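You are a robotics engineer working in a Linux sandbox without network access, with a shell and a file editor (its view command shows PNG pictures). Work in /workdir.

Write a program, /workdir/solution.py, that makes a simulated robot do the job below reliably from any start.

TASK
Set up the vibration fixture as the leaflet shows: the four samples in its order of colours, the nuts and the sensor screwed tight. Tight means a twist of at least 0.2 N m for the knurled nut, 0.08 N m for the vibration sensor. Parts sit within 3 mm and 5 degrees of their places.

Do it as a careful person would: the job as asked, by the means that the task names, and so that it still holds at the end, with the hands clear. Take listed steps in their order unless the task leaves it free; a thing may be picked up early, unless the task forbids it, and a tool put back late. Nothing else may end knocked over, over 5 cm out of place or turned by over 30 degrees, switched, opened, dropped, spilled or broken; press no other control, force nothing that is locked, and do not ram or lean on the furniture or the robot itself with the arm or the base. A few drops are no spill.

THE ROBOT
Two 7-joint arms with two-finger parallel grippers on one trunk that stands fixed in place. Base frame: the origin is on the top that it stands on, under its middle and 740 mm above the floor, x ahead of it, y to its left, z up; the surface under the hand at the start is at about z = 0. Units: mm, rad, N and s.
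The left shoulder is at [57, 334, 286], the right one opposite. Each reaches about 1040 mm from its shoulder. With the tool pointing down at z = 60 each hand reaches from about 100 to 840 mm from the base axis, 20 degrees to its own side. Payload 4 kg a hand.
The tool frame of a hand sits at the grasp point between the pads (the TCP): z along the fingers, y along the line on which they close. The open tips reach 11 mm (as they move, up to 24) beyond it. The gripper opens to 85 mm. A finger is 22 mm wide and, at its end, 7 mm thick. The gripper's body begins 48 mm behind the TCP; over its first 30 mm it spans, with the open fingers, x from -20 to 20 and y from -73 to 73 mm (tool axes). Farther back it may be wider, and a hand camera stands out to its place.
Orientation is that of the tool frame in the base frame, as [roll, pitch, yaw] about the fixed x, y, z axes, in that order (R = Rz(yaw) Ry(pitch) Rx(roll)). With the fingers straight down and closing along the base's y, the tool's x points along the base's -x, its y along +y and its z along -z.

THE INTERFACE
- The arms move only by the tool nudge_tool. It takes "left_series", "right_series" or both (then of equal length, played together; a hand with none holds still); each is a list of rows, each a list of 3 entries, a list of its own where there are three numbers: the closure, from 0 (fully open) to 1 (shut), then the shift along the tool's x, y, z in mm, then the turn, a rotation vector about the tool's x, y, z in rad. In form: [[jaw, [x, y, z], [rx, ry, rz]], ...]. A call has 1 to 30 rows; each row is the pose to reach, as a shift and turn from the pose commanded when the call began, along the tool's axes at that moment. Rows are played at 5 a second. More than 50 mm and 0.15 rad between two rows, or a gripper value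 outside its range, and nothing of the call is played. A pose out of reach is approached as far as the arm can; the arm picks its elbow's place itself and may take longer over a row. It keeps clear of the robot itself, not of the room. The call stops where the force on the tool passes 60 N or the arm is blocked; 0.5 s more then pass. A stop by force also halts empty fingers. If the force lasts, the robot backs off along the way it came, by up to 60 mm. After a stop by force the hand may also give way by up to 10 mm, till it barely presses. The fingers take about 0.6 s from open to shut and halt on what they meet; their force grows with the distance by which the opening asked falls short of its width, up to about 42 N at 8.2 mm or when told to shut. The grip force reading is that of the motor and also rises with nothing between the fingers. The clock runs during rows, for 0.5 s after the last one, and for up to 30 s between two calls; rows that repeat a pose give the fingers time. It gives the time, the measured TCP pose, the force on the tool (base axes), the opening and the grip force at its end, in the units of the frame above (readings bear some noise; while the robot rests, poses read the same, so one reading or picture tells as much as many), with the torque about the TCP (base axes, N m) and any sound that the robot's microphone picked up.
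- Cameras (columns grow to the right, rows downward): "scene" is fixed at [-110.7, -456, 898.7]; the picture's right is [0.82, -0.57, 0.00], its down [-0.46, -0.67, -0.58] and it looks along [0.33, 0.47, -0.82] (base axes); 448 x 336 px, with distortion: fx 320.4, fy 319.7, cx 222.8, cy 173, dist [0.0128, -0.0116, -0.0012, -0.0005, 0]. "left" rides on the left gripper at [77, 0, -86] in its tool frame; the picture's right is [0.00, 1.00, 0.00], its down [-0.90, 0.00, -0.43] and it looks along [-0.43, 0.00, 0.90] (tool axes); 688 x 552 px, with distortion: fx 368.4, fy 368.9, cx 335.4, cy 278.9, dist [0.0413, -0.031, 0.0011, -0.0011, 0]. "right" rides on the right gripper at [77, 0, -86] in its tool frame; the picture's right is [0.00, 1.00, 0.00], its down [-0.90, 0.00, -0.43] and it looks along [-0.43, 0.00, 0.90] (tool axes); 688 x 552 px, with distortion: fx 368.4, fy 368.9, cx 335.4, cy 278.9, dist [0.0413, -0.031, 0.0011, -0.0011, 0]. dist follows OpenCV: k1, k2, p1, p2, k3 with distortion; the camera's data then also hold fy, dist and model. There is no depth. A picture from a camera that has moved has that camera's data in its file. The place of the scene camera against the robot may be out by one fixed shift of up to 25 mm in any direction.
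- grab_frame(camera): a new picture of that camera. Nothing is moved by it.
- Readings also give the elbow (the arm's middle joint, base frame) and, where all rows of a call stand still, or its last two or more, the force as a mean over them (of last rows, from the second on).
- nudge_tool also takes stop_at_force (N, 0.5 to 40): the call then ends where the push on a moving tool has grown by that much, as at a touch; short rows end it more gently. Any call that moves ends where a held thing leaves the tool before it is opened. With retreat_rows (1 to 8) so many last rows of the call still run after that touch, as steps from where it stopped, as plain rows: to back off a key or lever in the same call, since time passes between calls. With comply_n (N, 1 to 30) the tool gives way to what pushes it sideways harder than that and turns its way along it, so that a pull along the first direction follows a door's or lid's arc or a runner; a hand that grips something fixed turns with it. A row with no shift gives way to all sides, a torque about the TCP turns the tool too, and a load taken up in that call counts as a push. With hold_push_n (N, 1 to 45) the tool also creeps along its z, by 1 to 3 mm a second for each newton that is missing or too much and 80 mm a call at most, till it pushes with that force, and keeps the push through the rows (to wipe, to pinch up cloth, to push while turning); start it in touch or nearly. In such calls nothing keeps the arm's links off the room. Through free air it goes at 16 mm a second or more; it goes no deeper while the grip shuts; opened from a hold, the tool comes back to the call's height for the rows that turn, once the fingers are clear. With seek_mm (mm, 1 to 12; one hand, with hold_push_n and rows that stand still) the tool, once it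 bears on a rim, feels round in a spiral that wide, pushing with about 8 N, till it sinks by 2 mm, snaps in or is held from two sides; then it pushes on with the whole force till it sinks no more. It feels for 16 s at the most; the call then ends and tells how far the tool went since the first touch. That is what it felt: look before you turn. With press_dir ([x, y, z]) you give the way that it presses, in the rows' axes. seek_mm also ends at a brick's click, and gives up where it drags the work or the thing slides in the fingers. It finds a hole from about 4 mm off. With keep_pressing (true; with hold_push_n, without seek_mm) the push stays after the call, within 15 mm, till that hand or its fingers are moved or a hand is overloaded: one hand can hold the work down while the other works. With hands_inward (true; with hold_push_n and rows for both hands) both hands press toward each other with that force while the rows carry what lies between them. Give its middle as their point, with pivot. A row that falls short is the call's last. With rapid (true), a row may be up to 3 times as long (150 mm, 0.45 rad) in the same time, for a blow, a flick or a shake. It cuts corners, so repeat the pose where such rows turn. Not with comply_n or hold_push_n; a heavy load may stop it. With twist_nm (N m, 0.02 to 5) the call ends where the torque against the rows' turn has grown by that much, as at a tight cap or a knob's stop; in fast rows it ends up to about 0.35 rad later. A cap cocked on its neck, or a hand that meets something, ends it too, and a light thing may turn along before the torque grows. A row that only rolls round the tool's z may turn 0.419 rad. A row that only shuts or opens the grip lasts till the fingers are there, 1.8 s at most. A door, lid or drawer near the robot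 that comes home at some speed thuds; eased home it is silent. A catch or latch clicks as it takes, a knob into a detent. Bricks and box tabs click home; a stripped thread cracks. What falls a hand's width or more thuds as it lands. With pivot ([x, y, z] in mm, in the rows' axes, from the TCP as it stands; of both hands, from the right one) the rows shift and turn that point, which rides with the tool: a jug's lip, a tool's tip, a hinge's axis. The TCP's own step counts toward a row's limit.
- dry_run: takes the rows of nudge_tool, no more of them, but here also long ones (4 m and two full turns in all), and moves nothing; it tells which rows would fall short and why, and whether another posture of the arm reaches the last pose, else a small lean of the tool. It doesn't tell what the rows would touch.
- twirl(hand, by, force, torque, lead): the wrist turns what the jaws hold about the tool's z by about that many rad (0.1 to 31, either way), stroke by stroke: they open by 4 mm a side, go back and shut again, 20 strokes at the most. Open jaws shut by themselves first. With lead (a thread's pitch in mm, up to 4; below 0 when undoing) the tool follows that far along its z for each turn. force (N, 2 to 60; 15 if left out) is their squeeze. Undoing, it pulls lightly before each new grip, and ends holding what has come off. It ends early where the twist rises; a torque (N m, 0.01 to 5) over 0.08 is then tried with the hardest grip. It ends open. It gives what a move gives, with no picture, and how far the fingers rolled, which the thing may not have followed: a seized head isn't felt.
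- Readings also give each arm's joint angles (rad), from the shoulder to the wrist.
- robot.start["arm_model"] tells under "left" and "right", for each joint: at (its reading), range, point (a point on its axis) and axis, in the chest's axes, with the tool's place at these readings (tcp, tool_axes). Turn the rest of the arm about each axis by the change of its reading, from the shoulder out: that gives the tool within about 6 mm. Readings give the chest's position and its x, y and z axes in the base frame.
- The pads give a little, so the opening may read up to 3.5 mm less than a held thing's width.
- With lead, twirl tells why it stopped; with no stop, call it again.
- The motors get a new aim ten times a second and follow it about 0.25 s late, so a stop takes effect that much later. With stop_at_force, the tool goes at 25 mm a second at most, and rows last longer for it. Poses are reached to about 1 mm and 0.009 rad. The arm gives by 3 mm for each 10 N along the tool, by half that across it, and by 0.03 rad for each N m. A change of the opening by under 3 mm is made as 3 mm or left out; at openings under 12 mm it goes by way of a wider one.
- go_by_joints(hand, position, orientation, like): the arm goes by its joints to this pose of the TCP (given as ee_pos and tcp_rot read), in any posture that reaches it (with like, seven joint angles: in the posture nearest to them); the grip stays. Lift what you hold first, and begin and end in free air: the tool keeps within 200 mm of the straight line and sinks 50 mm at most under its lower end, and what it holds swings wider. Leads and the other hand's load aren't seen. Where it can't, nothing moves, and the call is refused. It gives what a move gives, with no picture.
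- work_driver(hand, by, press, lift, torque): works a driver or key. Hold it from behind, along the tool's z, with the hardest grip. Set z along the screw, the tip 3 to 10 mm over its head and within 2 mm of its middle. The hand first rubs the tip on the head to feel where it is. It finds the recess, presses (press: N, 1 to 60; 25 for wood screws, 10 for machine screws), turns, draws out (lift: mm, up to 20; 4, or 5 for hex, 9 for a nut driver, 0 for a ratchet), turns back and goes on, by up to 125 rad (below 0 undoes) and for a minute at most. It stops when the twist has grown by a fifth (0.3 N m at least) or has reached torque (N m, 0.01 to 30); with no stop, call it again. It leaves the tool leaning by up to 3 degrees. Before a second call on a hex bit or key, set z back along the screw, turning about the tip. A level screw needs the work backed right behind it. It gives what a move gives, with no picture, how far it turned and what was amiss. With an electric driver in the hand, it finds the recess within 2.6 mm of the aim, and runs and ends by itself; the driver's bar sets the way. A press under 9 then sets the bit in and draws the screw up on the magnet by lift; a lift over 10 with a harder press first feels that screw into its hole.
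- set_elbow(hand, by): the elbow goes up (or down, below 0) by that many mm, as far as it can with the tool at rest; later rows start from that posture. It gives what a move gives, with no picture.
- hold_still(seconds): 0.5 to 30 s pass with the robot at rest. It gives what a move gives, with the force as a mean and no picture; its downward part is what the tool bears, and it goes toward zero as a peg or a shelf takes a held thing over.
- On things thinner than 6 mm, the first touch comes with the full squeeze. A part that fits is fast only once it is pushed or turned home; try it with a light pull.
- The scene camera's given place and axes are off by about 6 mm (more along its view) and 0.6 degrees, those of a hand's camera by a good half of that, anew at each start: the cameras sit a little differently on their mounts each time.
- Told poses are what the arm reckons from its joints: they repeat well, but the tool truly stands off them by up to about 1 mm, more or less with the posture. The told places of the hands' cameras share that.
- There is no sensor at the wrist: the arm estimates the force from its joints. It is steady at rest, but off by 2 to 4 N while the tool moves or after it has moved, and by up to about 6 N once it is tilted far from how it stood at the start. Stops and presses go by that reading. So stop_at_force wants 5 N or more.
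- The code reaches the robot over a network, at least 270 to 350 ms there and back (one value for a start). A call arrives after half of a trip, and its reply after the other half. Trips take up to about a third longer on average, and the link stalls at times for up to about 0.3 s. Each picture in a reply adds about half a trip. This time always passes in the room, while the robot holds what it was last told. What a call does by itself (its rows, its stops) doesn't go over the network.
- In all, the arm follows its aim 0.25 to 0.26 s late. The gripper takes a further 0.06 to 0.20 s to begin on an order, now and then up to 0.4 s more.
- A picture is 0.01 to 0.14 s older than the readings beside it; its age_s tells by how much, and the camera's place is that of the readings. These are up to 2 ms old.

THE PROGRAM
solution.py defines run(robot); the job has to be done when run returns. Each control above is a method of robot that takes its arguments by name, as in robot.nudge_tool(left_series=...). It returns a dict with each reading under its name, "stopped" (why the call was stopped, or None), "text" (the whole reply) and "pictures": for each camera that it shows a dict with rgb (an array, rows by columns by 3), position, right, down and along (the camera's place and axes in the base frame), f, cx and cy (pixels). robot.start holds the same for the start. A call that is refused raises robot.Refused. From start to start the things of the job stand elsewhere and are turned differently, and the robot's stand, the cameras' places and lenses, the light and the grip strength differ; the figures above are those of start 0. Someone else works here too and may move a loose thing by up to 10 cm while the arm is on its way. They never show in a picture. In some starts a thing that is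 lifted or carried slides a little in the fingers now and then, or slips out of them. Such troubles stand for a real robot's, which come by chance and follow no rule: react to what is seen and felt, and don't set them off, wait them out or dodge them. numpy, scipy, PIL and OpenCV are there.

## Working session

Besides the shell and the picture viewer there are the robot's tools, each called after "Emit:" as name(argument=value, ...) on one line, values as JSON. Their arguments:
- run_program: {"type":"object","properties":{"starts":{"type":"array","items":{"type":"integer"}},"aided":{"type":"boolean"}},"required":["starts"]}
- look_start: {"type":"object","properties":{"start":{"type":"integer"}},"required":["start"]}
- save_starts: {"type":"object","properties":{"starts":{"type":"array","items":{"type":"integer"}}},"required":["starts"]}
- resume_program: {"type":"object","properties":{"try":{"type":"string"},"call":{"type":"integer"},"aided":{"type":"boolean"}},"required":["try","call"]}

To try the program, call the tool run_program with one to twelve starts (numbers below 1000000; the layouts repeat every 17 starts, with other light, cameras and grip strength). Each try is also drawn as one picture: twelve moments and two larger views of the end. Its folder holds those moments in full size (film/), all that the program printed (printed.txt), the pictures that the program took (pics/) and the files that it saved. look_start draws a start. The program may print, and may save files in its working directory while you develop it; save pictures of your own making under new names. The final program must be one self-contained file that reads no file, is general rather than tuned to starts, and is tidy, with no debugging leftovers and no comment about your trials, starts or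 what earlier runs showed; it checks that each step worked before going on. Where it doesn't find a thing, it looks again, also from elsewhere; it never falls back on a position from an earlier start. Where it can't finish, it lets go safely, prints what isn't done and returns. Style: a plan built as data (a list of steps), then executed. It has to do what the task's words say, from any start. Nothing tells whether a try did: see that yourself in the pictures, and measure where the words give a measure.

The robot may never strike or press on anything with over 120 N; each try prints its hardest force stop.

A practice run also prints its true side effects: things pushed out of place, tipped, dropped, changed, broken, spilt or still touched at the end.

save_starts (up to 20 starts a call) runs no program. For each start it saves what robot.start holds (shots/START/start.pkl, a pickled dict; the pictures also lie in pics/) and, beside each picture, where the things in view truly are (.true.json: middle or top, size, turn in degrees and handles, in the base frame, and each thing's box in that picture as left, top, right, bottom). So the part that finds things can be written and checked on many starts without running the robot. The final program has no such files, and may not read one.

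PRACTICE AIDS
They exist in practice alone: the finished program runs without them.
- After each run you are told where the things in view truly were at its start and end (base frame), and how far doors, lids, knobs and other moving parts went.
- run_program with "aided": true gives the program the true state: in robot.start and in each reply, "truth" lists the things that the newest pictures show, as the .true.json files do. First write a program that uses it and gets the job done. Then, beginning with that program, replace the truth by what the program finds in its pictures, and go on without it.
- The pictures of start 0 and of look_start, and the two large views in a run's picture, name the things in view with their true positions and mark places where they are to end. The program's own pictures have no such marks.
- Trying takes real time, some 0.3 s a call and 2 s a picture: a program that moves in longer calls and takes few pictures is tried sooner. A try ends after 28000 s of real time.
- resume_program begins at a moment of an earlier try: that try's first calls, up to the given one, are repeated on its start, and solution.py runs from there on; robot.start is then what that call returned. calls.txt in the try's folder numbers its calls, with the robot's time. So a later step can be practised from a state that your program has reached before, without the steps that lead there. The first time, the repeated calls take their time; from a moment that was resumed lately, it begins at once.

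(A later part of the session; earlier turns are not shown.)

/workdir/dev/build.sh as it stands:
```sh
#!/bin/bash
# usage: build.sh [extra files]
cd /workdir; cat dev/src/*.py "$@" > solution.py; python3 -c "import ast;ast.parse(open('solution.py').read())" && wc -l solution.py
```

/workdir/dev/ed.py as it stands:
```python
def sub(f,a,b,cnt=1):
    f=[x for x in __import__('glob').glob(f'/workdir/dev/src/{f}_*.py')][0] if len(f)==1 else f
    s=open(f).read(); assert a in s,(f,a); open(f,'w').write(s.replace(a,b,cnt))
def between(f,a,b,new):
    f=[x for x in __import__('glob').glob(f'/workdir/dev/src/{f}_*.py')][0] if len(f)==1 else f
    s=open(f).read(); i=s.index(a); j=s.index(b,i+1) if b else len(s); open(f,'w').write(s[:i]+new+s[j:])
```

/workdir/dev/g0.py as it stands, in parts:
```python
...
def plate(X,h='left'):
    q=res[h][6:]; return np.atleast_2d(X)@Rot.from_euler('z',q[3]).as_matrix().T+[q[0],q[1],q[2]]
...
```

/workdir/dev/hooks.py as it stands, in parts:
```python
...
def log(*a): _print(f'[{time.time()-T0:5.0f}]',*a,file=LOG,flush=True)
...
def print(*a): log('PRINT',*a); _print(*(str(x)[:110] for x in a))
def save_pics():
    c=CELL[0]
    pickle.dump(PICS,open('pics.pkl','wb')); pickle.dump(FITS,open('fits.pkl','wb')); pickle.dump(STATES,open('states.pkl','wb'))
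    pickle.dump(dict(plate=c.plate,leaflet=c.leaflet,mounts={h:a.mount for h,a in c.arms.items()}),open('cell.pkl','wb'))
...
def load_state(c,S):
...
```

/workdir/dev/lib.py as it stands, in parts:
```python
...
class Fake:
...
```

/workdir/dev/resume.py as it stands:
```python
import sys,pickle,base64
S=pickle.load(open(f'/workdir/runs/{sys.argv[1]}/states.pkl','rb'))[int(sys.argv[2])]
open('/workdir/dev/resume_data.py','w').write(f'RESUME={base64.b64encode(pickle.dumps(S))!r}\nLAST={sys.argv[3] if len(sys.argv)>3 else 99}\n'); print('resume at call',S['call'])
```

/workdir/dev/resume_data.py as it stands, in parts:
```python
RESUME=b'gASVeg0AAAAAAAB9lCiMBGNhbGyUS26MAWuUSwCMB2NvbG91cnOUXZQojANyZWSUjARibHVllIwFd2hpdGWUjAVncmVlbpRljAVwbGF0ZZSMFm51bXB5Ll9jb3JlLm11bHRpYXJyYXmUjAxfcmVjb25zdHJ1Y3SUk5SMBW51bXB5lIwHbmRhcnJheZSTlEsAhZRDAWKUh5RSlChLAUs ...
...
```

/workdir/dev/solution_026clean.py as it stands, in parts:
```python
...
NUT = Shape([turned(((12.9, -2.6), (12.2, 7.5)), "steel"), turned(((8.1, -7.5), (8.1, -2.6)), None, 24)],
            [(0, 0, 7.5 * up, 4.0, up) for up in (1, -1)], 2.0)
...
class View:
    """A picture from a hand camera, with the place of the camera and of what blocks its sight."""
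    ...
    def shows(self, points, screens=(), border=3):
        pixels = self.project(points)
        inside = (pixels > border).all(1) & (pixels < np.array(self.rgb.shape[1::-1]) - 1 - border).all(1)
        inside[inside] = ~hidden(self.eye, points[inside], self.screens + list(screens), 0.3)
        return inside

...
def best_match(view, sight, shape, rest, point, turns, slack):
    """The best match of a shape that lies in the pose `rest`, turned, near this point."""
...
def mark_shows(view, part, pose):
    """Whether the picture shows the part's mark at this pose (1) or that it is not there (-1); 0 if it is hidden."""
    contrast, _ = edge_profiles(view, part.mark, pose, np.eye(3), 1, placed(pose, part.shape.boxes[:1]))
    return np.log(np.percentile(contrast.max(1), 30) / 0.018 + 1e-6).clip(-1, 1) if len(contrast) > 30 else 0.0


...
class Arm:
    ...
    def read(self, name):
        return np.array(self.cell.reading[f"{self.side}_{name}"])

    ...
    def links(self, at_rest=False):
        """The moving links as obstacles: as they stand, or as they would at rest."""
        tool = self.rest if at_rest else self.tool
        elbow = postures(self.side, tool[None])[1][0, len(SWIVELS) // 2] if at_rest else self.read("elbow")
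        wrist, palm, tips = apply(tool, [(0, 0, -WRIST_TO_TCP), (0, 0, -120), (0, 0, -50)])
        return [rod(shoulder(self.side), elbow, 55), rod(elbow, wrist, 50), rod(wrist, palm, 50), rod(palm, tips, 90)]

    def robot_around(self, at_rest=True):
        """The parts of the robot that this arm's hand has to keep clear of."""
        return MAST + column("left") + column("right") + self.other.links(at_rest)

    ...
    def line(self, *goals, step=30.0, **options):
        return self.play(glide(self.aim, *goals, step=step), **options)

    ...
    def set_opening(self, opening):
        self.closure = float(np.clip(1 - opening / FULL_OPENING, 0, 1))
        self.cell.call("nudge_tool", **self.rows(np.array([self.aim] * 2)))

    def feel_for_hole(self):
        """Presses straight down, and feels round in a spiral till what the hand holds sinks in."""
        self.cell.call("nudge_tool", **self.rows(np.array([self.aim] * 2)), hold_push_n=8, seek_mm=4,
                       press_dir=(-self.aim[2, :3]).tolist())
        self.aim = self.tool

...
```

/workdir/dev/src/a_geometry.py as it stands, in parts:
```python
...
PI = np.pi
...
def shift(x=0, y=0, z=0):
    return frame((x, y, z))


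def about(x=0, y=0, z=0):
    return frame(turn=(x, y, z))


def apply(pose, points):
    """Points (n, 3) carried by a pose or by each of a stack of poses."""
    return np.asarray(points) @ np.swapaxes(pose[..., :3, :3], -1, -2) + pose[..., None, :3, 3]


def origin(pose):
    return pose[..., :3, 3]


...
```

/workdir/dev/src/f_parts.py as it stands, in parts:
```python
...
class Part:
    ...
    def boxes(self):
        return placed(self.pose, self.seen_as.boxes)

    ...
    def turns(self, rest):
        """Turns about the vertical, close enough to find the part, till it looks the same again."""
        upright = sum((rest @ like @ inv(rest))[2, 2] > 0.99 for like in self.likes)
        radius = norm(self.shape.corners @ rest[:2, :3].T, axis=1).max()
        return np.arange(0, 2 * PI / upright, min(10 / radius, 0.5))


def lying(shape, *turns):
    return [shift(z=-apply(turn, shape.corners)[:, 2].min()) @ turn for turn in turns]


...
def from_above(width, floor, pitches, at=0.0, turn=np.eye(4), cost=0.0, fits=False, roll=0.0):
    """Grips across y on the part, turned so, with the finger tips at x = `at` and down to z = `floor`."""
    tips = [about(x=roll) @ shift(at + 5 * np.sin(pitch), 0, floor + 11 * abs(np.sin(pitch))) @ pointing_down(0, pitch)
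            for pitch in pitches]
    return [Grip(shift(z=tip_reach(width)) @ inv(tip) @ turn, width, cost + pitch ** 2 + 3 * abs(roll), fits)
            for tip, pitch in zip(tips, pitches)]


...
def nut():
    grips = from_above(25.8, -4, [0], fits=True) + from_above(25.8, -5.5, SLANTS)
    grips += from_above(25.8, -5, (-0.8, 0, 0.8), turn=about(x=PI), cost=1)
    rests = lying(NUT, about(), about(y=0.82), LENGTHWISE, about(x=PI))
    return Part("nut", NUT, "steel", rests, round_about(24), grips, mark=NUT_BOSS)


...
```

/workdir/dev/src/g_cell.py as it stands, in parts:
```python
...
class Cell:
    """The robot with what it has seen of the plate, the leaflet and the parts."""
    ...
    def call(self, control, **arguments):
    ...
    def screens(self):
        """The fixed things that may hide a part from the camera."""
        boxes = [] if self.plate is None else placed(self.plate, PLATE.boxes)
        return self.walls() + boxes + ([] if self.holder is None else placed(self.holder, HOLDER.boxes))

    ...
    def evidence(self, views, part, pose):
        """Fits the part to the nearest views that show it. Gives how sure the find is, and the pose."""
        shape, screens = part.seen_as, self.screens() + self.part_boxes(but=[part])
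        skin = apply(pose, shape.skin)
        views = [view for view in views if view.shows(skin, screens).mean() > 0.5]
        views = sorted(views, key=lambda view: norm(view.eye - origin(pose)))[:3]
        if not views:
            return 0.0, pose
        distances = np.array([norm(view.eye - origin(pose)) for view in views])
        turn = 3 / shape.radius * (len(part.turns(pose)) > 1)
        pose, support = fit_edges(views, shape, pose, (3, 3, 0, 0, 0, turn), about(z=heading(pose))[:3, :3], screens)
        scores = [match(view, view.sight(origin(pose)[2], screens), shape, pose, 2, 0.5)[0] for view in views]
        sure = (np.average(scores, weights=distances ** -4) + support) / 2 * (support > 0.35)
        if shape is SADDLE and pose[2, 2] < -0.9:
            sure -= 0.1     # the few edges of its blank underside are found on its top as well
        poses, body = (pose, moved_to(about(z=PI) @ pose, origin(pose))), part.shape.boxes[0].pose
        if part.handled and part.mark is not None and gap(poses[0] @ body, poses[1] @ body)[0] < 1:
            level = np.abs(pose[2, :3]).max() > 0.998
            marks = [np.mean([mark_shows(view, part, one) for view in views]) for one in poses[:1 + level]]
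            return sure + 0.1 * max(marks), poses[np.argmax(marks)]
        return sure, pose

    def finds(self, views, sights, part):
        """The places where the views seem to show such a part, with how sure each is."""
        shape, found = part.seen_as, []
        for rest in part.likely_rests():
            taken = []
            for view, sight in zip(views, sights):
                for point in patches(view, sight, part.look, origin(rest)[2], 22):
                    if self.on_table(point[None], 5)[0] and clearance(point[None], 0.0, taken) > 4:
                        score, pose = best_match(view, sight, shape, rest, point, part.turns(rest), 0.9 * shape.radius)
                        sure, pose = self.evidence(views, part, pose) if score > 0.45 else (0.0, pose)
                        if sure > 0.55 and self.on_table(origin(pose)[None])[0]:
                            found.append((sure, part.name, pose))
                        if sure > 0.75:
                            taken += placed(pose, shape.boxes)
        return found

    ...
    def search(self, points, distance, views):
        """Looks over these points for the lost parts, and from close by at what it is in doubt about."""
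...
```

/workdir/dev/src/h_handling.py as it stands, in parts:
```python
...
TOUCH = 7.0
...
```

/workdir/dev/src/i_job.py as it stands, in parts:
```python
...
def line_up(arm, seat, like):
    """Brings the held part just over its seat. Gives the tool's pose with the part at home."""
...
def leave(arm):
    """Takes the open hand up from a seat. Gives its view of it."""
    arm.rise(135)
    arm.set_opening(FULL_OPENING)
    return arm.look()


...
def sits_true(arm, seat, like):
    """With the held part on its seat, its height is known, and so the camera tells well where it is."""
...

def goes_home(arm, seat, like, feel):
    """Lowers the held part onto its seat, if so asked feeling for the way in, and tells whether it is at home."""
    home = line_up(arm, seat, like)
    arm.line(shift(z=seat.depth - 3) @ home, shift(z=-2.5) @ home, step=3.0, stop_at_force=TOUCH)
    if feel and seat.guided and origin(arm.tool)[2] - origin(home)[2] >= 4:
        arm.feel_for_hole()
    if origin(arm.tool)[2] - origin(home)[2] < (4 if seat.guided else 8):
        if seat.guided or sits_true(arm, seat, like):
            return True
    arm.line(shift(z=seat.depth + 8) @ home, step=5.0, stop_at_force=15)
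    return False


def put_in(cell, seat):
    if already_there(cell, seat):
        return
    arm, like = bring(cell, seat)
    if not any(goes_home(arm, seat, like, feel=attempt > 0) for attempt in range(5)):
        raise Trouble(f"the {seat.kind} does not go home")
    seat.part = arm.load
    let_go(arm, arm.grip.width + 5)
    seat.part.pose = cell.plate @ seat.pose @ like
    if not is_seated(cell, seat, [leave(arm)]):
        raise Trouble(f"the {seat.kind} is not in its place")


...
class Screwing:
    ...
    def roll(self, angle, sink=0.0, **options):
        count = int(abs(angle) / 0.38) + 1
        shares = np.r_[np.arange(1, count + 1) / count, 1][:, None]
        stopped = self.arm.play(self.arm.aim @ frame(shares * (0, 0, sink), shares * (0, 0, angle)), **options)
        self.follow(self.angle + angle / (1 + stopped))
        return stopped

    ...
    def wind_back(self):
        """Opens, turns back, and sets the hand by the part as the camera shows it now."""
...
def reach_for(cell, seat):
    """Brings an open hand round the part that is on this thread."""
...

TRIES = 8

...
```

View /workdir/dev/m1.png

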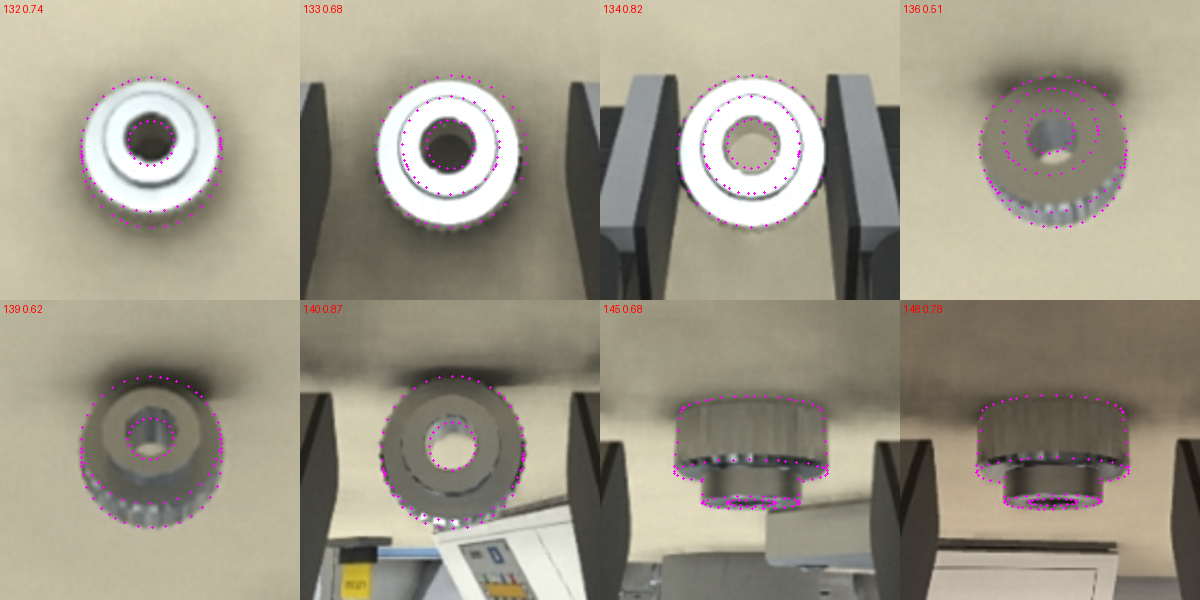

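```bash
cd /workdir && cat > dev/ev_nuts.py <<'E'
exec(open('dev/lib.py').read())
import os
cases=[]
R=np.random.default_rng(0)
for f in sorted(glob.glob('runs/0[123]*/pics.pkl')):
    run=f.split('/')[1]
    if int(run[:3])<18 or not os.path.exists(f'runs/{run}/cell.pkl'): continue
    P=pickle.load(open(f,'rb')); d=pickle.load(open(f'runs/{run}/cell.pkl','rb')); n0=0
    for i,p in enumerate(P):
        if p['hand']=='scene' or not p.get('truth') or p.get('mount') is None or not p['tag']: continue
        for t in p['truth']:
            if 'nut' not in t['name'] or t['centre'][2]>14.5 or 'tilt' not in t: continue
            eye=np.array(p['position']); c=np.array(t['centre']); dist=norm(eye-c)
            if not 140<dist<270 or (c-eye)@p['along']/dist<0.9: continue
            if t['tilt']<5:
                if n0>=1 or 'nut' not in p['tag']: continue
                n0+=1
            cases.append((run,i,dict(p,truth=None),t,d))
pickle.dump(cases,open('dev/nut_cases.pkl','wb'))
import collections
print(len(cases),collections.Counter(int(round(c[3]['tilt']/15)*15) for c in cases))
E
python3 dev/ev_nuts.py; cat > dev/t3.py <<'E'
exec(open('dev/lib.py').read())
cases=pickle.load(open('dev/nut_cases.pkl','rb'))
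old=Cell.evidence
def new(self,views,part,pose):
    keep=part.mark; part.mark=None
    sure,pose=old(self,views,part,pose); part.mark=keep
    if sure==0: return sure,pose
    body=shift(*origin(pose@part.shape.boxes[0].pose))
    poses=(pose,body@about(z=PI)@inv(body)@pose)[:1+(np.abs(pose[2,:3]).max()>0.998)]
    marks=[np.mean([mark_shows(v,part,one) for v in views]) for one in poses]
    return sure+0.1*max(marks),poses[np.argmax(marks)]
import collections
T=collections.defaultdict(list)
for run,i,p,t,d in cases:
    p=dict(p,rgb=cv2.imdecode(p['png'],cv2.IMREAD_UNCHANGED))
    c=Cell(Fake(p['reading'])); c.plate,c.leaflet=d['plate'],d['leaflet']; a=c.arms[p['hand']]; a.mount=p['mount']
    v=View(p,a,a.tool,a.opening,a.robot_around(at_rest=False)+a.links()[:2]); n=c.parts[10]; n.handled=True
    if v.shows(np.array(t['centre'])+NUT.skin,c.screens()).mean()<0.8: continue
    sight=v.sight(8,c.screens())
    H=[best_match(v,sight,NUT,r,np.array(t['centre']),n.turns(r),12)[1] for r in n.rests]
    out=[]
    for name,f in (('old',old),('new',new)):
        E=[f(c,[v],n,h) for h in H]; s,q=max(E,key=lambda e:e[0])
        tilt=np.degrees(np.arccos(q[2,2])); mid=apply(q,[(0,0,0)])[0]; err=norm((mid-t['centre'])[:2])
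        ok=abs(tilt-t['tilt'])<15 and err<3.3
        T[name,int(round(t['tilt']/45)*45)].append(ok); out.append((ok,f'{tilt:.0f} {err:.1f} '+' '.join(f'{e[0]:.2f}' for e in E)))
    if not all(o[0] for o in out): print(run,i,t['tilt'],*[('+' if o[0] else '-')+o[1]+' |' for o in out])
for k in sorted(T): print(k,sum(T[k]),len(T[k]))
E
python3 dev/t3.py | tail -50
```

```text
51 Counter({0: 22, 180: 15, 90: 10, 45: 4})
021_start8 139 90 -180 5.0 0.00 0.00 0.51 0.52 | +90 1.9 0.00 0.00 0.56 0.54 |
021_start8 140 90 -90 3.5 0.00 0.00 0.62 0.38 | +90 2.5 0.00 0.00 0.62 0.38 |
023_start12 135 90 -90 4.6 0.48 0.00 0.57 0.51 | +90 1.1 0.49 0.00 0.58 0.51 |
031_start113 136 90 -90 3.7 0.00 0.00 0.64 0.41 | +90 1.2 0.00 0.00 0.64 0.43 |
031_start113 138 90 -47 3.7 0.49 0.61 0.00 0.46 | -47 3.7 0.46 0.61 0.00 0.46 |
031_start113 139 90 +90 1.8 0.57 0.48 0.70 0.64 | -90 3.4 0.57 0.53 0.81 0.64 |
031_start113 155 90 -90 3.4 0.00 0.00 0.62 0.44 | +90 2.0 0.40 0.00 0.62 0.00 |
('new', 0) 22 22
('new', 45) 4 4
('new', 90) 8 10
('new', 180) 14 14
('old', 0) 22 22
('old', 45) 4 4
('old', 90) 4 10
('old', 180) 14 14
```

```bash
cd /workdir && cat > dev/t.py <<'E'
exec(open('dev/ed.py').read())
between('g','        poses, body = (pose, moved_to','    def finds(','''        if part.handled and part.mark is not None and sure > 0:
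            body, level = shift(*origin(pose @ part.shape.boxes[0].pose)), np.abs(pose[2, :3]).max() > 0.998
            poses = [pose, body @ about(z=PI) @ inv(body) @ pose][:1 + level]
            marks = [np.mean([mark_shows(view, part, one) for view in views]) for one in poses]
            return sure + 0.1 * max(marks), poses[np.argmax(marks)]
        return sure, pose

''')
between('f','    grips = from_above(25.8, -4, [0], fits=True)','    rests = lying(NUT','''    upside_down = about(x=PI)
    grips = from_above(25.8, -4, [0], fits=True) + from_above(25.8, -5, [0], turn=upside_down, cost=1)
    for end in (1, -1):
        grips += from_above(25.8, -5.5, (0.3 * end, 0.55 * end, 0.8 * end), 3 * end)
        grips += from_above(25.8, -5.8, [0.8 * end], 4 * end, upside_down, cost=1)
''')
sub('f','LENGTHWISE, about(x=PI))\n    return Part("nut"','LENGTHWISE, upside_down)\n    return Part("nut"')
sub('i','TRIES = 8','TRIES = 14')
E
python3 dev/t.py; sed -n 1876,2125p runs/031_start117/log.txt | grep -vE "set_e|dry|PIC|fit PLATE|line_up|sure tag" | cut -c1-200 | sed 's/ M \[[^]]*\]//; s/ q .*//' | head -90
```

```text
[ 3668] === STEP 27 tag call 1132
[ 3668]   move cost 2.3 stop False 0s
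[ 3668] > take right tag [ 315. -446.   30.] grip 0
[ 3673] 1134 nudge l22  t=2526 [473.7 434.5 412.3] F [ 1.8 -0.6 -1.2] w 84.7
[ 3675] 1135 nudge l9  t=2528 [289.6 720.3 409. ] F [-0.2 -0.5 -1.2] w 84.7
[ 3678] 1137 nudge r10  t=2532 [ 323.8 -460.4  122.7] F [-1.3  1.6  0.8] w 85.1
[ 3681]     fit TAG_IN_HOLDER [-0.31 -1.15  0.  ] [ 0.    0.   -1.27] 0.89
[ 3681]     fit TAG_IN_HOLDER [-1.05  0.22  0.  ] [0.   0.   2.15] 0.89
[ 3683] 1140 nudge r2  t=2538 [ 323.7 -460.5  123.2] F [-0.8  2.2  0.1] w 17.5
[ 3685] 1141 nudge r15 {'stop_at_force': 10.0} t=2542 [ 318.9 -449.6   58.5] F [-1.1  1.9  1.9] w 17.5
[ 3686]     fit TAG_IN_HOLDER [-0.15 -0.06 -0.04] [0.   0.   0.08] 0.93
[ 3688] 1143 nudge r2  t=2544 [ 318.9 -449.6   58.5] F [-1.2  2.   1.9] w 2.7
[ 3691] 1144 nudge r6  t=2546 [ 324.4 -461.2  123.2] F [-1.5  0.8 -1. ] w 2.7
[ 3692]     fit TAG [-0.41 -0.06 -0.  ] [0.04 0.04 0.03] 0.95
[ 3693]     fit TAG [-0.2  -0.07 -0.51] [0.04 0.21 0.03] 1.00
[ 3693]   HOLD [-0.11 -0.06 -0.63] [-0.03  0.04 -0.04] true-est lot tag [-0.81 -0.01 -0.24] tilt 1
[ 3702] 1147 nudge r22  t=2552 [342.  -24.7 150.7] F [ 0.7  0.8 -0.6] w 2.7
[ 3708] 1148 nudge r17  t=2557 [ 158.6 -146.6  102.5] F [-0.5  0.8  2.8] w 2.7
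[ 3709]     fit TAG [-2.31 -0.   -0.  ] [-0.    2.16  0.04] 0.84
[ 3709]     fit TAG [-0.27  0.   -8.01] [ 0.01  5.52 -0.01] 0.67
[ 3709]   HOLD [ 2.14 -0.07 -0.06] [-0.02  2.2  -0.06] true-est lot tag [-2.13 -0.91  4.87] tilt 3
[ 3712] 1150 nudge r3  t=2559 [ 160.7 -144.5   87.4] F [-0.6  0.5  2.3] w 2.7
[ 3714]     fit TAG [-0.02  0.05 -0.  ] [ 0.01  0.3  -0.02] 0.96
[ 3714]     fit TAG [-0.1   0.06 -3.29] [ 0.03 -1.7   0.01] 0.69
[ 3714]   HOLD [ 2.15 -0.01 -0.05] [-0.03  2.5  -0.04] true-est lot tag [-1.66 -0.66  4.96] tilt 0
[ 3716] 1152 nudge r1  t=2561 [ 159.7 -144.5   87.3] F [ 0.9 -0.7  5.2] w 2.7
[ 3719] 1153 nudge r7 {'stop_at_force': 7.0} t=2563 [ 159.9 -144.8   74. ] F [-1.1 -0.7  1.2] w 2.7
[ 3721] 1154 nudge r4 {'stop_at_force': 15} t=2565 [ 160.  -143.9   91.2] F [-1.  -0.6 -1.1] w 2.7
[ 3723]     fit TAG [ 0.03 -0.04  0.01] [-0.07 -0.13  0.09] 0.96
[ 3723]     fit TAG [-0.03 -0.05  0.31] [-0.06 -0.17  0.07] 0.96
[ 3723]   HOLD [ 2.12 -0.05 -0.07] [ 0.05  2.36 -0.12] true-est lot tag [-1.7  -0.63  4.81] tilt 0
[ 3725] 1156 nudge r1  t=2566 [ 160.  -144.8   87.1] F [0.5 0.9 0.6] w 2.7
[ 3726]     fit TAG [-0.01  0.08  0.  ] [ 0.03 -0.06 -0.04] 0.96
[ 3726]     fit TAG [-0.15  0.06 -3.1 ] [ 0.04 -2.23 -0.06] 0.78
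[ 3726]   HOLD [ 2.13  0.03 -0.07] [ 0.02  2.3  -0.09] true-est lot tag [-1.95 -0.32  4.8 ] tilt 0
[ 3728] 1158 nudge r1  t=2568 [ 160.  -144.4   87.1] F [0.2 0.8 1. ] w 2.7
[ 3731] 1159 nudge r7 {'stop_at_force': 7.0} t=2570 [ 160.1 -145.1   73.9] F [0.2 0.  3.3] w 2.7
[ 3741] 1160 nudge r2 {'hold_push_n': 8, 'seek_mm': 4, 'press_dir': [-0.20943782636787717, -0.006446394796363983, 0.977800716342767]} t=2577 [ 161.6 -145.7   74. ] F [-0.1  2.1  1. ] M [-0.3   0.03 -0
[ 3744] 1161 nudge r4 {'stop_at_force': 15} t=2578 [ 160.1 -144.8   91.1] F [ 0.4  1.9 -0.6] w 2.7
[ 3745]     fit TAG [ 0.1  -0.03  0.  ] [ 0.01  0.07 -0.  ] 0.86
[ 3745]     fit TAG [-0.07 -0.   -2.95] [ 0.01 -2.18  0.01] 0.72
[ 3745]   HOLD [ 2.04 -0.   -0.09] [ 0.01  2.37 -0.09] true-est lot tag [-1.86 -0.6   4.68] tilt 0
[ 3747] 1163 nudge r1  t=2580 [ 160.3 -144.7   87.3] F [0.3 0.9 1.3] w 2.7
[ 3749]     fit TAG [0.12 0.   0.  ] [-0.01 -0.15  0.  ] 0.96
[ 3749]     fit TAG [-0.13  0.02 -2.95] [ 0.   -2.37  0.02] 0.75
[ 3749]   HOLD [ 1.92  0.   -0.12] [ 0.02  2.23 -0.09] true-est lot tag [-1.37 -0.14  5.09] tilt 0
[ 3750] 1165 nudge r1  t=2582 [ 159.2 -144.6   86.7] F [1.3 0.4 2. ] w 2.7
[ 3753] 1166 nudge r7 {'stop_at_force': 7.0} t=2584 [ 159.4 -144.8   73.7] F [-0.8  2.1  2. ] w 2.7
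[ 3765] 1167 nudge r2 {'hold_push_n': 8, 'seek_mm': 4, 'press_dir': [-0.20943782636787778, 0.005468591019790414, 0.9778066738361719]} t=2590 [ 161.2 -145.6   73.5] F [-1.8  2.6 -0.2] M [-0.47 -0.24  0
[ 3767] 1168 nudge r4 {'stop_at_force': 15} t=2592 [ 160.3 -144.9   92.5] F [-0.2  0.  -1. ] w 2.7
[ 3769]     fit TAG [0.07 0.02 0.  ] [ 0.07 -0.2  -0.09] 0.86
[ 3769]     fit TAG [-0.08  0.05 -3.18] [ 0.06 -2.22 -0.1 ] 0.75
[ 3769]   HOLD [ 1.85  0.02 -0.13] [-0.07  2.03 -0.02] true-est lot tag [-1.81 -0.28  5.  ] tilt 1
[ 3771] 1170 nudge r1  t=2594 [ 159.5 -144.7   86.9] F [ 0.3 -0.6  4.1] w 2.7
[ 3772]     fit TAG [ 0.01 -0.04  0.  ] [-0.05 -0.02  0.09] 0.86
[ 3772]     fit TAG [-0.08 -0.04 -3.31] [-0.02 -1.97  0.11] 0.66
[ 3772]   HOLD [ 1.84 -0.03 -0.14] [-0.    2.   -0.09] true-est lot tag [-1.66 -0.04  4.66] tilt 0
[ 3774] 1172 nudge r1  t=2595 [ 160.  -144.6   85.8] F [-1.1  0.9  1.9] w 2.7
[ 3777] 1173 nudge r7 {'stop_at_force': 7.0} t=2598 [ 160.  -145.    73.5] F [-0.6  0.5  2.4] w 2.7
[ 3789] 1174 nudge r2 {'hold_push_n': 8, 'seek_mm': 4, 'press_dir': [-0.2133474283007823, 0.0035099301992409238, 0.9769700892184161]} t=2604 [ 161.2 -144.8   73.7] F [-1.7  0.6  1.4] M [-0.1  -0.11 -0
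[ 3792] 1175 nudge r4 {'stop_at_force': 15} t=2606 [ 159.2 -144.5   91.9] F [ 0.5  0.3 -0.7] w 2.7
[ 3793]     fit TAG [-0.    0.04  0.  ] [ 0.01  0.01 -0.01] 0.83
[ 3793]     fit TAG [-0.02  0.08 -3.45] [ 0.02 -1.66  0.01] 0.69
[ 3793]   HOLD [ 1.85  0.01 -0.14] [-0.02  2.02 -0.08] true-est lot tag [-1.35 -0.36  4.54] tilt 0
[ 3795] 1177 nudge r1  t=2608 [ 160.7 -144.2   87. ] F [0.1 0.  3. ] w 2.7
[ 3796]     fit TAG [0.02 0.03 0.  ] [ 0.01 -0.    0.01] 0.84
[ 3796]     fit TAG [ 0.    0.02 -3.55] [ 0.03 -1.65  0.02] 0.67
[ 3796]   HOLD [ 1.83  0.04 -0.15] [-0.02  2.01 -0.09] true-est lot tag [-1.59 -0.92  4.94] tilt 0
[ 3798] 1179 nudge r1  t=2609 [ 159.8 -144.7   86.6] F [ 1.8 -1.3  3.9] w 2.7
[ 3801] 1180 nudge r7 {'stop_at_force': 7.0} t=2612 [ 159.9 -145.    73.7] F [0.3 0.3 3.1] w 2.7
[ 3810] 1181 nudge r2 {'hold_push_n': 8, 'seek_mm': 4, 'press_dir': [-0.2055248734342189, 0.0035159496707093674, 0.9786455765484059]} t=2618 [ 161.3 -144.7   73.6] F [-1.4  0.9  0.7] M [-0.12 -0.04 -0
[ 3813] 1182 nudge r4 {'stop_at_force': 15} t=2620 [ 159.2 -144.7   91.9] F [ 0.2 -0.9 -2.6] w 2.7
[ 3813] PRINT Mishap: the tag does not go home
[ 3813] > recover 
[ 3815] 1183 nudge r2  t=2621 [ 159.1 -144.8   91.7] F [ 0.3 -0.9 -2.7] w 2.7
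[ 3817] 1184 nudge r3 {'stop_at_force': 15} t=2622 [ 159.3 -144.6  106.1] F [-0.6 -0.2 -1.5] w 2.7
[ 3818] 1185 nudge r2  t=2624 [ 159.1 -145.   130. ] F [-0.2 -0.2  0.3] w 2.7
[ 3821] 1187 nudge r1  t=2625 [ 158.9 -144.5  103.3] F [ 0.  -0.1  1.8] w 2.7
[ 3822]     fit TAG [-0.05 -0.02  0.  ] [-0.1   0.07  0.12] 0.84
[ 3822]     fit TAG [ 0.01 -0.04 -3.45] [-0.07 -1.38  0.12] 0.67
[ 3822]   HOLD [ 1.88  0.02 -0.14] [ 0.1   2.08 -0.18] true-est lot tag [-1.9  -0.48  4.33] tilt 0
[ 3825] 1189 nudge r3  t=2627 [ 160.1 -144.4   86.8] F [ 0.4 -0.1  3.4] w 2.7
[ 3826]     fit TAG [0.02 0.   0.  ] [-0.03  0.02  0.02] 0.84
[ 3826]     fit TAG [-0.08  0.03 -3.27] [-0.02 -1.93  0.05] 0.67
[ 3826]   HOLD [ 1.86  0.02 -0.15] [ 0.13  2.1  -0.2 ] true-est lot tag [-1.4  -0.47  4.59] tilt 0
[ 3828] 1191 nudge r1  t=2629 [ 160.2 -144.5   86.8] F [0.3 0.4 2.8] w 2.7
[ 3831] 1192 nudge r7 {'stop_at_force': 7.0} t=2631 [ 160.1 -144.9   73.5] F [-0.8 -0.4  2.4] w 2.7
[ 3833] 1193 nudge r4 {'stop_at_force': 15} t=2633 [ 160.3 -143.3   92.1] F [ 0.1  0.7 -1.4] w 2.7
[ 3835]     fit TAG [0.03 0.04 0.01] [ 0.03 -0.07 -0.03] 0.93
[ 3835]     fit TAG [-0.09  0.04 -3.3 ] [ 0.04 -2.   -0.01] 0.67
```

```bash
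cd /workdir && sed -n 2064,2140p runs/031_start117/log.txt | grep -E "HOLD|stop_at_force': 7|seek|is_seated|PRINT" | cut -c1-170 | sed 's/ M \[[^]]*\]//; s/ q .*//' | head -20; cat > dev/t4.py <<'E'
import re,glob,numpy as np,collections
E=collections.defaultdict(list)
for f in sorted(glob.glob('/workdir/runs/031*/log.txt')+glob.glob('/workdir/runs/02[2357]*/log.txt')):
    step=None; prev=None
    for l in open(f):
        m=re.search(r'=== STEP (\d+) (.*) call',l)
        if m: step=m[2].split()[-1]
        m=re.search(r'HOLD \[(.*?)\] \[(.*?)\] true-est (.*?) \[(.*?)\]',l)
        if m: prev=(np.array(m[1].split(),float),np.array(m[4].split(),float))
        if "'stop_at_force': 7.0" in l and prev is not None:
            E[step].append((f.split('/')[-2],*prev)); prev=None
for k,v in E.items():
    seen=set(); print(k,len(v))
    for r,h,e in v:
        if (abs(e[2])>2.8 or np.linalg.norm(h)>2.5) and r not in seen and np.linalg.norm(e)<20: seen.add(r); print('   ',r,h,e)
E
python3 dev/t4.py
```

```text
[ 3945] PRINT Mishap: the tag does not go home
[ 3954]   HOLD [0.87 0.08 2.61] [ 0.2   0.46 -0.27] true-est lot tag [-0.83 -0.44  1.49] tilt 0
[ 3957]   HOLD [0.88 0.09 2.62] [ 0.16  0.46 -0.27] true-est lot tag [-1.26 -0.36  1.6 ] tilt 1
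[ 3961] 1231 nudge r7 {'stop_at_force': 7.0} t=2711 [ 159.7 -144.2   73.1] F [-1.   0.1  4.4] w 2.7
[ 3967] > is_seated 
[ 3981] PRINT ALL DONE
saddle 50
    022_start14 [-0.53 -0.47  7.66] [ 0.4   0.42 -1.03]
    023_start42 [-0.99  0.09  3.65] [ 0.23 -0.18 -0.22]
    027_start6 [-2.62  0.03  0.58] [ 4.37 -1.1  -0.86]
    031_start112 [ 1.79  0.2  -1.77] [ 0.13 -0.26  0.9 ]
sample 87
    022_start14 [-0.18 -0.41  3.99] [-0.68  0.89 -0.51]
    023_start14 [-0.03  0.51  4.11] [ 0.21 -0.09  0.01]
    031_start105 [2.45 0.3  4.63] [ 1.01 -0.91 -0.26]
    031_start117 [-0.83  0.02  4.12] [0.29 0.58 0.47]
bar 36
nut 76
    022_start12 [0.32 0.85 4.5 ] [ 0.8  -1.62 -0.13]
    031_start105 [0.16 0.1  3.7 ] [ 1.18 -0.89  0.23]
    031_start111 [-0.41 -0.    4.2 ] [-0.67  0.93 -1.28]
    031_start113 [-3.56  0.12  2.47] [ 2.64 -0.66 -3.26]
block 15
sensor 37
    023_start14 [-1.55  0.21  3.21] [ 0.51  0.15 -2.78]
    023_start40 [-2.15  0.51  2.02] [ 1.72  0.3  -2.01]
    031_start107 [-3.49  1.28  4.55] [ 3.78 -0.79 -4.11]
tag 26
    031_start111 [-0.97 -0.04  2.94] [-0.06 -0.37 -0.68]
    031_start113 [0.11 0.37 2.82] [-0.91 -0.14 -0.13]
    031_start117 [ 2.15 -0.01 -0.05] [-1.66 -0.66  4.96]
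```

```bash
cd /workdir && cat > dev/t.py <<'E'
exec(open('dev/ed.py').read())
between('i','def goes_home(','def put_in(','''def goes_home(arm, seat, like, feel):
    """Lowers the held part onto its seat, if so asked feeling for the way in, and tells whether it is at home.
    If the hand stops a little short, the part may have slid down in the fingers unseen."""
    home = line_up(arm, seat, like)
    arm.line(shift(z=seat.depth - 3) @ home, shift(z=-2.5) @ home, step=3.0, stop_at_force=TOUCH)
    if feel and seat.guided and origin(arm.tool)[2] - origin(home)[2] >= 4:
        arm.feel_for_hole()
    short = origin(arm.tool)[2] - origin(home)[2]
    if seat.guided and short < 4 or short < min(seat.depth - 4, 11) and sits_true(arm, seat, like):
        return True
    arm.line(shift(z=seat.depth + 8) @ home, step=5.0, stop_at_force=15)
    return False


''')
E
python3 dev/t.py; cat > dev/t5.py <<'E'
import re,glob,sys,collections
for f in sorted(glob.glob(f'/workdir/runs/{sys.argv[1]}*/log.txt')):
    S=[]; 
    for l in open(f):
        m=re.search(r'=== STEP (\d+) (.*) call',l)
        if m: S.append([int(m[1]),m[2].split()[-1],collections.Counter()])
        if not S: continue
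        c=S[-1][2]
        for k,p in dict(L='> line_up',F='seek_mm',A='AFRESH',T=' twirl',D='> put_down',M='PRINT Mishap',H='HEAP',S='SEARCH',G='go_over',h='HEIGHT').items():
            if p in l: c[k]+=1
    out=[]
    for k,n,c in S:
        odd={a:b for a,b in c.items() if b>dict(L=1,T=3 if k<24 else 4,A=2,h=12,D=1).get(a,0)}
        if odd: out.append(f"{k}{n[:3]}:"+''.join(f'{a}{b}' for a,b in odd.items()))
    print(f.split('/')[-2],' '.join(out))
E
python3 dev/t5.py 031
```

```text
031_start105 6bar:M1S1 20nut:T8 21nut:T7 22nut:T5 23nut:T6 25sen:M1S1D2
031_start107 20nut:T8 21nut:T8 22nut:T7 23nut:T7
031_start109 26sen:T6
031_start111 2sam:M1S1 22nut:T5 24blo:M1S1 25sen:D2
031_start112 
031_start113 7bar:M2S2 13nut:M1S1 15nut:D4S3M5
031_start115 4sam:L2 26sen:T6
031_start117 0sad:M1S1 15nut:D3M4S2 25sen:A3M3 27tag:L11F8M2
```

```bash
cd /workdir && awk '/=== STEP 20/,/=== STEP 22/' runs/031_start107/log.txt | grep -E "twirl|HEIGHT" | sed -E "s/^\[ *[0-9]+\] //; s/\{'hand': '(.)[a-z]*', 'by': ([0-9.]{3})[0-9]*, 'force': 45, 'torque': ([0-9.]{4})[0-9]*.*q \[[^]]*\]/\1 \2 \3/" | cut -c1-200 | head -36
```

```text
  HEIGHT 0.14 -> -0.00 range -0.2 4.0
  HEIGHT -0.00 -> 0.13 range -0.2 4.0
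723 twirl  l 3.0 0.33 fingers rolled: 3.002 strokes: 2
  HEIGHT 0.13 -> -0.07 range -0.2 4.0
727 twirl  l 3.0 0.31 fingers rolled: 3.002 strokes: 2
  HEIGHT -0.07 -> -0.07 range -0.2 4.0
732 twirl  l 3.0 0.29 fingers rolled: 3.002 strokes: 2
  HEIGHT -0.07 -> -0.07 range -0.2 4.0
738 twirl  l 3.0 0.27 fingers rolled: 3.002 strokes: 2
  HEIGHT -0.07 -> -0.07 range -0.2 4.0
743 twirl  l 3.0 0.25 fingers rolled: 3.002 strokes: 2
  HEIGHT -0.07 -> -0.05 range -0.2 4.0
749 twirl  l 3.0 0.23 fingers rolled: 3.002 strokes: 2
  HEIGHT -0.05 -> -0.09 range -0.2 4.0
754 twirl  l 3.0 0.23 fingers rolled: 0.367 strokes: 2 stopped: the twist at the wrist rose to the torque asked for
  HEIGHT -0.09 -> -0.07 range -0.2 4.0
758 twirl  l 3.0 0.23 fingers rolled: 0.384 strokes: 2 stopped: the twist at the wrist rose to the torque asked for
  HEIGHT -0.07 -> -0.11 range -0.2 4.0
  HEIGHT -0.08 -> 0.04 range -0.2 4.0
  HEIGHT 0.04 -> -0.05 range -0.2 4.0
775 twirl  l 3.0 0.33 fingers rolled: 3.002 strokes: 2
  HEIGHT -0.05 -> -0.13 range -0.2 4.0
780 twirl  l 3.0 0.31 fingers rolled: 3.002 strokes: 2
  HEIGHT -0.13 -> -0.13 range -0.2 4.0
785 twirl  l 3.0 0.29 fingers rolled: 3.002 strokes: 3
  HEIGHT -0.13 -> -0.12 range -0.2 4.0
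790 twirl  l 3.0 0.27 fingers rolled: 3.002 strokes: 2
  HEIGHT -0.12 -> -0.13 range -0.2 4.0
794 twirl  l 3.0 0.25 fingers rolled: 3.002 strokes: 2
  HEIGHT -0.13 -> -0.08 range -0.2 4.0
799 twirl  l 3.0 0.23 fingers rolled: 0.925 strokes: 2 stopped: the twist at the wrist rose to the torque asked for
  HEIGHT -0.08 -> -0.08 range -0.2 4.0
803 twirl  l 3.0 0.23 fingers rolled: 3.002 strokes: 2
  HEIGHT -0.08 -> -0.12 range -0.2 4.0
808 twirl  l 3.0 0.23 fingers rolled: 2.339 strokes: 6 stopped: the twist at the wrist rose to the torque asked for
  HEIGHT -0.12 -> -0.16 range -0.2 4.0
```

```bash
cd /workdir && cat dev/ev_tight.py; cat > dev/t6.py <<'E'
import pickle,glob,numpy as np
for f in sorted(glob.glob('/workdir/runs/031*/pics.pkl')+glob.glob('/workdir/runs/02[235]*/pics.pkl')):
    P=pickle.load(open(f,'rb')); F={'left':[],'right':[]}
    for p in P:
        r=p['reading']; h=p['hand']
        if h in F and 19<r[h+'_grip_width']<28 and r[h+'_finger_force']>15: F[h].append(r[h+'_finger_force'])
    print(f.split('/')[-2],{h:round(float(np.median(v)),1) for h,v in F.items() if v})
E
python3 dev/t6.py
```

```text
import sys,re
for run in sys.argv[1:]:
    out={};k=None
    for l in open(f'/workdir/runs/{run}/log.txt'):
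        m=re.search(r'=== STEP (\d+)',l)
        if m: k=int(m[1])
        if k in (12,13,14,15,16,17,18,19,22):
            m=re.search(r'HEIGHT \S+ -> (\S+)',l)
            if m: out.setdefault(k,[]).append(m[1])
            m=re.search(r'twirl.*rolled: (\S+) strokes: (\d+)(.*)',l)
            if m: out.setdefault(k,[]).append(f"[{float(m[1]):.1f}/{m[2]}{'T' if 'torque asked' in m[3] else 'r' if 'stopped' in m[3] else ''}]")
    print(run)
    for k,v in out.items(): print('  ',k,*v)
022_start11 {'left': 37.8, 'right': 37.8}
022_start12 {'left': 23.8, 'right': 23.7}
022_start13 {'left': 33.8, 'right': 33.7}
022_start14 {'right': 25.8}
023_start12 {'left': 23.8, 'right': 23.9}
023_start14 {'left': 25.9, 'right': 25.9}
023_start40 {'left': 38.8, 'right': 38.7}
023_start42 {'left': 44.8, 'right': 44.8}
025_start0 {}
025_start1 {'left': 41.6, 'right': 41.6}
025_start3 {'left': 30.9, 'right': 30.8}
025_start4 {'left': 28.9, 'right': 28.6}
031_start105 {'left': 21.7, 'right': 21.9}
031_start107 {'left': 21.8, 'right': 21.8}
031_start109 {'left': 44.8, 'right': 44.7}
031_start111 {'left': 36.8, 'right': 36.8}
031_start112 {'left': 33.8, 'right': 33.7}
031_start113 {'left': 36.8, 'right': 36.8}
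031_start115 {'left': 43.7, 'right': 43.8}
031_start117 {'left': 43.9, 'right': 43.8}
```

```bash
cd /workdir && cat > dev/x_slip.py <<'E'

def yaw_of(c,seat,arm):
    c.call('grab_frame',camera=arm.side); p=origin(c.plate@seat.pose)
    t=min(PICS[-1]['truth'],key=lambda t:norm(np.array(t['centre'])-p)); return t['yaw'],round(t['centre'][2],2)
def run(robot):
    c=Cell(robot); CELL[0]=c
    try:
        colours,steps,k0=load_state(c,pickle.loads(base64.b64decode(RESUME)))
        for _,seat in steps[20:22]:
            h=reach_for(c,seat); h.wind_back(); arm=h.arm; h.roll(1.2)
            def M():
                c.call('hold_still',seconds=0.6); return -arm.read('moment')[2]
            m0=M(); arm.set_opening(0); out=[('grip',round(M()-m0,2),float(arm.read('finger_force')),yaw_of(c,seat,arm))]
            for d in [0.05]*4+[0.3]+[-0.05]*5+[-0.15]*4+[0.1]*10+[0.3]:
                h.roll(d); out.append((round(h.angle,2),round(M()-m0,2),yaw_of(c,seat,arm)[0]))
            log('CURVE',' '.join(str(tuple(float(x) if not isinstance(x,(str,tuple)) else x for x in o)) for o in out))
            arm.set_opening(35); leave(arm)
    except Exception as e:
        log(traceback.format_exc()); print('FAIL',TAG_[0],repr(e))
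    finally: save_pics()
E
python3 dev/resume.py 031_start107 24 && dev/build.sh dev/hooks.py dev/resume_data.py dev/x_slip.py
```

```text
resume at call 921
2437 solution.py
```

Emit:
resume_program(try="031_start107", call=921, aided=true)

```text
start 107: the program ran to its end; ended at 2462 s after 188 calls; force stops 0; side effects: none; picture: runs/032_start107/film.png
truly, at the start (base frame, mm): vee saddle middle [189.0, 212.0, 10.0], turned 178.0 degrees; clamp bar middle [320.0, 346.0, 6.0], turned -1.0 degrees; vee saddle middle [271.0, 285.0, 10.0], turned -1.0 degrees; clamp bar middle [228.0, 445.0, 6.0], turned -165.0 degrees; red mated pair middle [277.0, -201.0, 13.0], turned -16.0 degrees; blue mated pair middle [33.0, -177.0, 13.0], turned -40.0 degrees; white mated pair middle [482.0, -281.0, 13.0], turned -176.0 degrees; green mated pair middle [382.0, -395.0, 13.0], turned -72.0 degrees; sensor block middle [405.0, 137.0, 14.0], turned 154.0 degrees; lot tag middle [390.0, -300.0, 31.0], turned -80.0 degrees; knurled nut middle [406.0, -91.0, 8.0], turned 107.0 degrees; knurled nut middle [77.0, -25.0, 8.0], turned -82.0 degrees; knurled nut middle [116.0, 36.0, 8.0], turned 28.0 degrees; knurled nut middle [253.0, -315.0, 8.0], turned 115.0 degrees; vibration sensor middle [137.0, -263.0, 9.0], turned 55.0 degrees; leaflet middle [559.0, 65.0, 133.0], turned -89.0 degrees
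truly, at the end (base frame, mm): vee saddle middle [332.0, 51.0, 28.0], turned 90.0 degrees; clamp bar middle [332.0, 51.0, 55.0], turned 90.0 degrees; vee saddle middle [268.0, 51.0, 28.0], turned -90.0 degrees; clamp bar middle [267.0, 50.0, 55.0], turned 90.0 degrees; red mated pair middle [300.0, 114.0, 40.0], turned 90.0 degrees; blue mated pair middle [301.0, 72.0, 40.0], turned 90.0 degrees; white mated pair middle [300.0, 30.0, 40.0], turned 90.0 degrees; sensor block middle [405.0, 137.0, 14.0], turned 154.0 degrees; lot tag middle [390.0, -300.0, 31.0], turned -80.0 degrees; knurled nut middle [332.0, 146.0, 69.0], turned 66.0 degrees; knurled nut middle [268.0, -46.0, 69.0], turned -117.0 degrees; knurled nut middle [268.0, 146.0, 69.0], turned 63.0 degrees; vibration sensor middle [137.0, -263.0, 9.0], turned 55.0 degrees; leaflet middle [559.0, 65.0, 133.0], turned -89.0 degrees
```

```bash
cd /workdir && grep -E "CURVE|Trace|Error" runs/032_start107/log.txt
```

```text
[ 3478] CURVE ('grip', -0.03, 21.9, (66.0, 69.0)) (1.05, -0.06, 66.0) (1.1, 0.08, 66.0) (1.15, 0.02, 66.0) (1.2, -0.02, 66.0) (1.5, 0.24, 66.0) (1.45, 0.14, 66.0) (1.4, 0.1, 66.0) (1.35, 0.07, 66.0) (1.3, 0.19, 66.0) (1.25, 0.06, 66.0) (1.1, 0.48, 66.0) (0.95, 0.39, 66.0) (0.8, 0.14, 66.0) (0.65, 0.44, 66.0) (0.75, 0.01, 66.0) (0.85, 0.05, 66.0) (0.95, 0.13, 66.0) (1.05, 0.15, 66.0) (1.15, 0.14, 66.0) (1.25, 0.08, 66.0) (1.35, -0.02, 66.0) (1.45, 0.13, 66.0) (1.55, 0.24, 66.0) (1.65, 0.26, 66.0) (1.95, -0.06, 66.0)
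[ 3824] CURVE ('grip', 0.13, 21.3, (63.0, 69.0)) (-0.35, 0.18, 63.0) (-0.3, 0.01, 63.0) (-0.25, -0.16, 63.0) (-0.2, -0.12, 63.0) (0.1, 0.19, 63.0) (0.05, 0.15, 63.0) (-0.0, 0.18, 63.0) (-0.05, 0.16, 63.0) (-0.1, 0.16, 63.0) (-0.15, 0.23, 63.0) (-0.3, 0.35, 63.0) (-0.45, 0.33, 63.0) (-0.6, 0.11, 63.0) (-0.75, 0.12, 63.0) (-0.65, 0.08, 63.0) (-0.55, 0.16, 63.0) (-0.45, 0.18, 63.0) (-0.35, 0.24, 63.0) (-0.25, 0.15, 63.0) (-0.15, 0.33, 63.0) (-0.05, 0.36, 63.0) (0.05, 0.15, 63.0) (0.15, 0.14, 63.0) (0.25, 0.14, 63.0) (0.55, 0.43, 63.0)
```

```bash
cd /workdir && cat > dev/t6.py <<'E'
import pickle,glob,numpy as np,re,sys
for f in sorted(glob.glob('/workdir/runs/031*/pics.pkl')+glob.glob('/workdir/runs/023_start1*/pics.pkl')):
    P=pickle.load(open(f,'rb')); d=pickle.load(open(f.replace('pics','cell'),'rb')); run=f.split('/')[-2]
    F=np.median([p['reading'][p['hand']+'_finger_force'] for p in P if p['hand']!='scene' and 19<p['reading'][p['hand']+'_grip_width']<28 and p['reading'][p['hand']+'_finger_force']>15])
    off=0 if run.startswith('031') else -4
    tw={}
    for l in open(f.replace('pics.pkl','log.txt')):
        m=re.search(r"\] (\d+) twirl.*'torque': ([\d.]+).*rolled: (\S+) strokes: (\d+)(.*)",l)
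        if m: tw[int(m[1])]=f"{'T' if 'torque asked' in m[5] else 'r' if 'stopped' in m[5] else '-'}"
    rows=[]
    for j,(u,v) in enumerate([(32,96),(-32,96),(32,-96),(-32,-96)]):
        c=(d['plate']@[u,v,51,1])[:3]; s=''
        for k in (16+j+off,20+j+off):
            prev=None; last=0
            for p in P:
                if p['tag']==f'{k} nut':
                    t=[t for t in p['truth'] or [] if 'nut' in t['name'] and np.linalg.norm(np.array(t['centre'])-c)<6]
                    if t:
                        y=t[0]['yaw']; e=[tw[n] for n in tw if last<n<p['call']] if prev is not None else []
                        if e: s+=f"{(prev-y+20)%360-20:.0f}{''.join(e)} "
                        prev=y; last=p['call']
            s+='/ ' if k<20+off else ''
        rows.append(s)
    print(run,F,' | '.join(rows))
E
python3 dev/t6.py
```

```text
023_start12 23.9 176T 19T / 20T 0T  | 172- 27T / 13- 1- 0- 0T 1- 0T  | 141T 12T / 41- 11- 0- 0T 0T  | 194- 5T / 73- 0T 1T 
023_start14 25.9 166T 2T / 43T 2T  | 152T 25T / 31- 0T 1T  | 117T 0T / 55T 3- 1- 0T  | 102T 13T / 99- 1- 1T 1- 0T 
031_start105 21.9 107T 23T / 34- 1- 0- 1- 0- 1T 0- 0T  | 174T 3T / 22- 1- 0- 0T 0- 1- 0T  | 34T / 66- 1- 0- 1T 0T  | 105T 9T / 36- 2- 1- 0- 0T 0T 
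031_start107 21.8 140T 22T / 72- 1- 0- 0- 0- 1- 0T 0T  | 171- 29T / 24- 0- 1- 0- 0- 0T 0- 1T  | 24T / 57- 2- 0- 1- 0- 0T 0T  | 122T 12T / 89- 1- 0- 1- 1- 0T 0T 
031_start109 44.8 158T 12T / 32T 1T  | 172- 27T / 22T 3T  | 126T -1T / 86- 0T 0T  | 154T 68T / 44T 24T 
031_start111 36.8 172- 2T / 29T 2T  | 172- 41T / 13T 4T  | 117T 33T / 91- 0- 0T 1- 0T  | 172- 10T / 151T -4T 
031_start112 33.7 173T / 36- 0T 0T  | 150T 2T / 14T 2T  | 168T 2T / 84- 0T 0T  | 160T 2T / 100T 1T 
031_start113 36.8 129T 10T / 16T 12T  | 125T 12T / 17T 6T  | 168T 1T / 83- 0T 0T  | 96T 23T / 66T 10T 
031_start115 43.8 183T 12T / 31T 6T  | 172- 29T / 30T 0T  | 144T 34T / 15T 44T  | 148T 6T / 114T 0T 
031_start117 43.8 107T 2T / 39T 8T  | 91T / 19T 11T  | 160T 2T / 51T 26T  | 152T 26T / 12T 10T 
```

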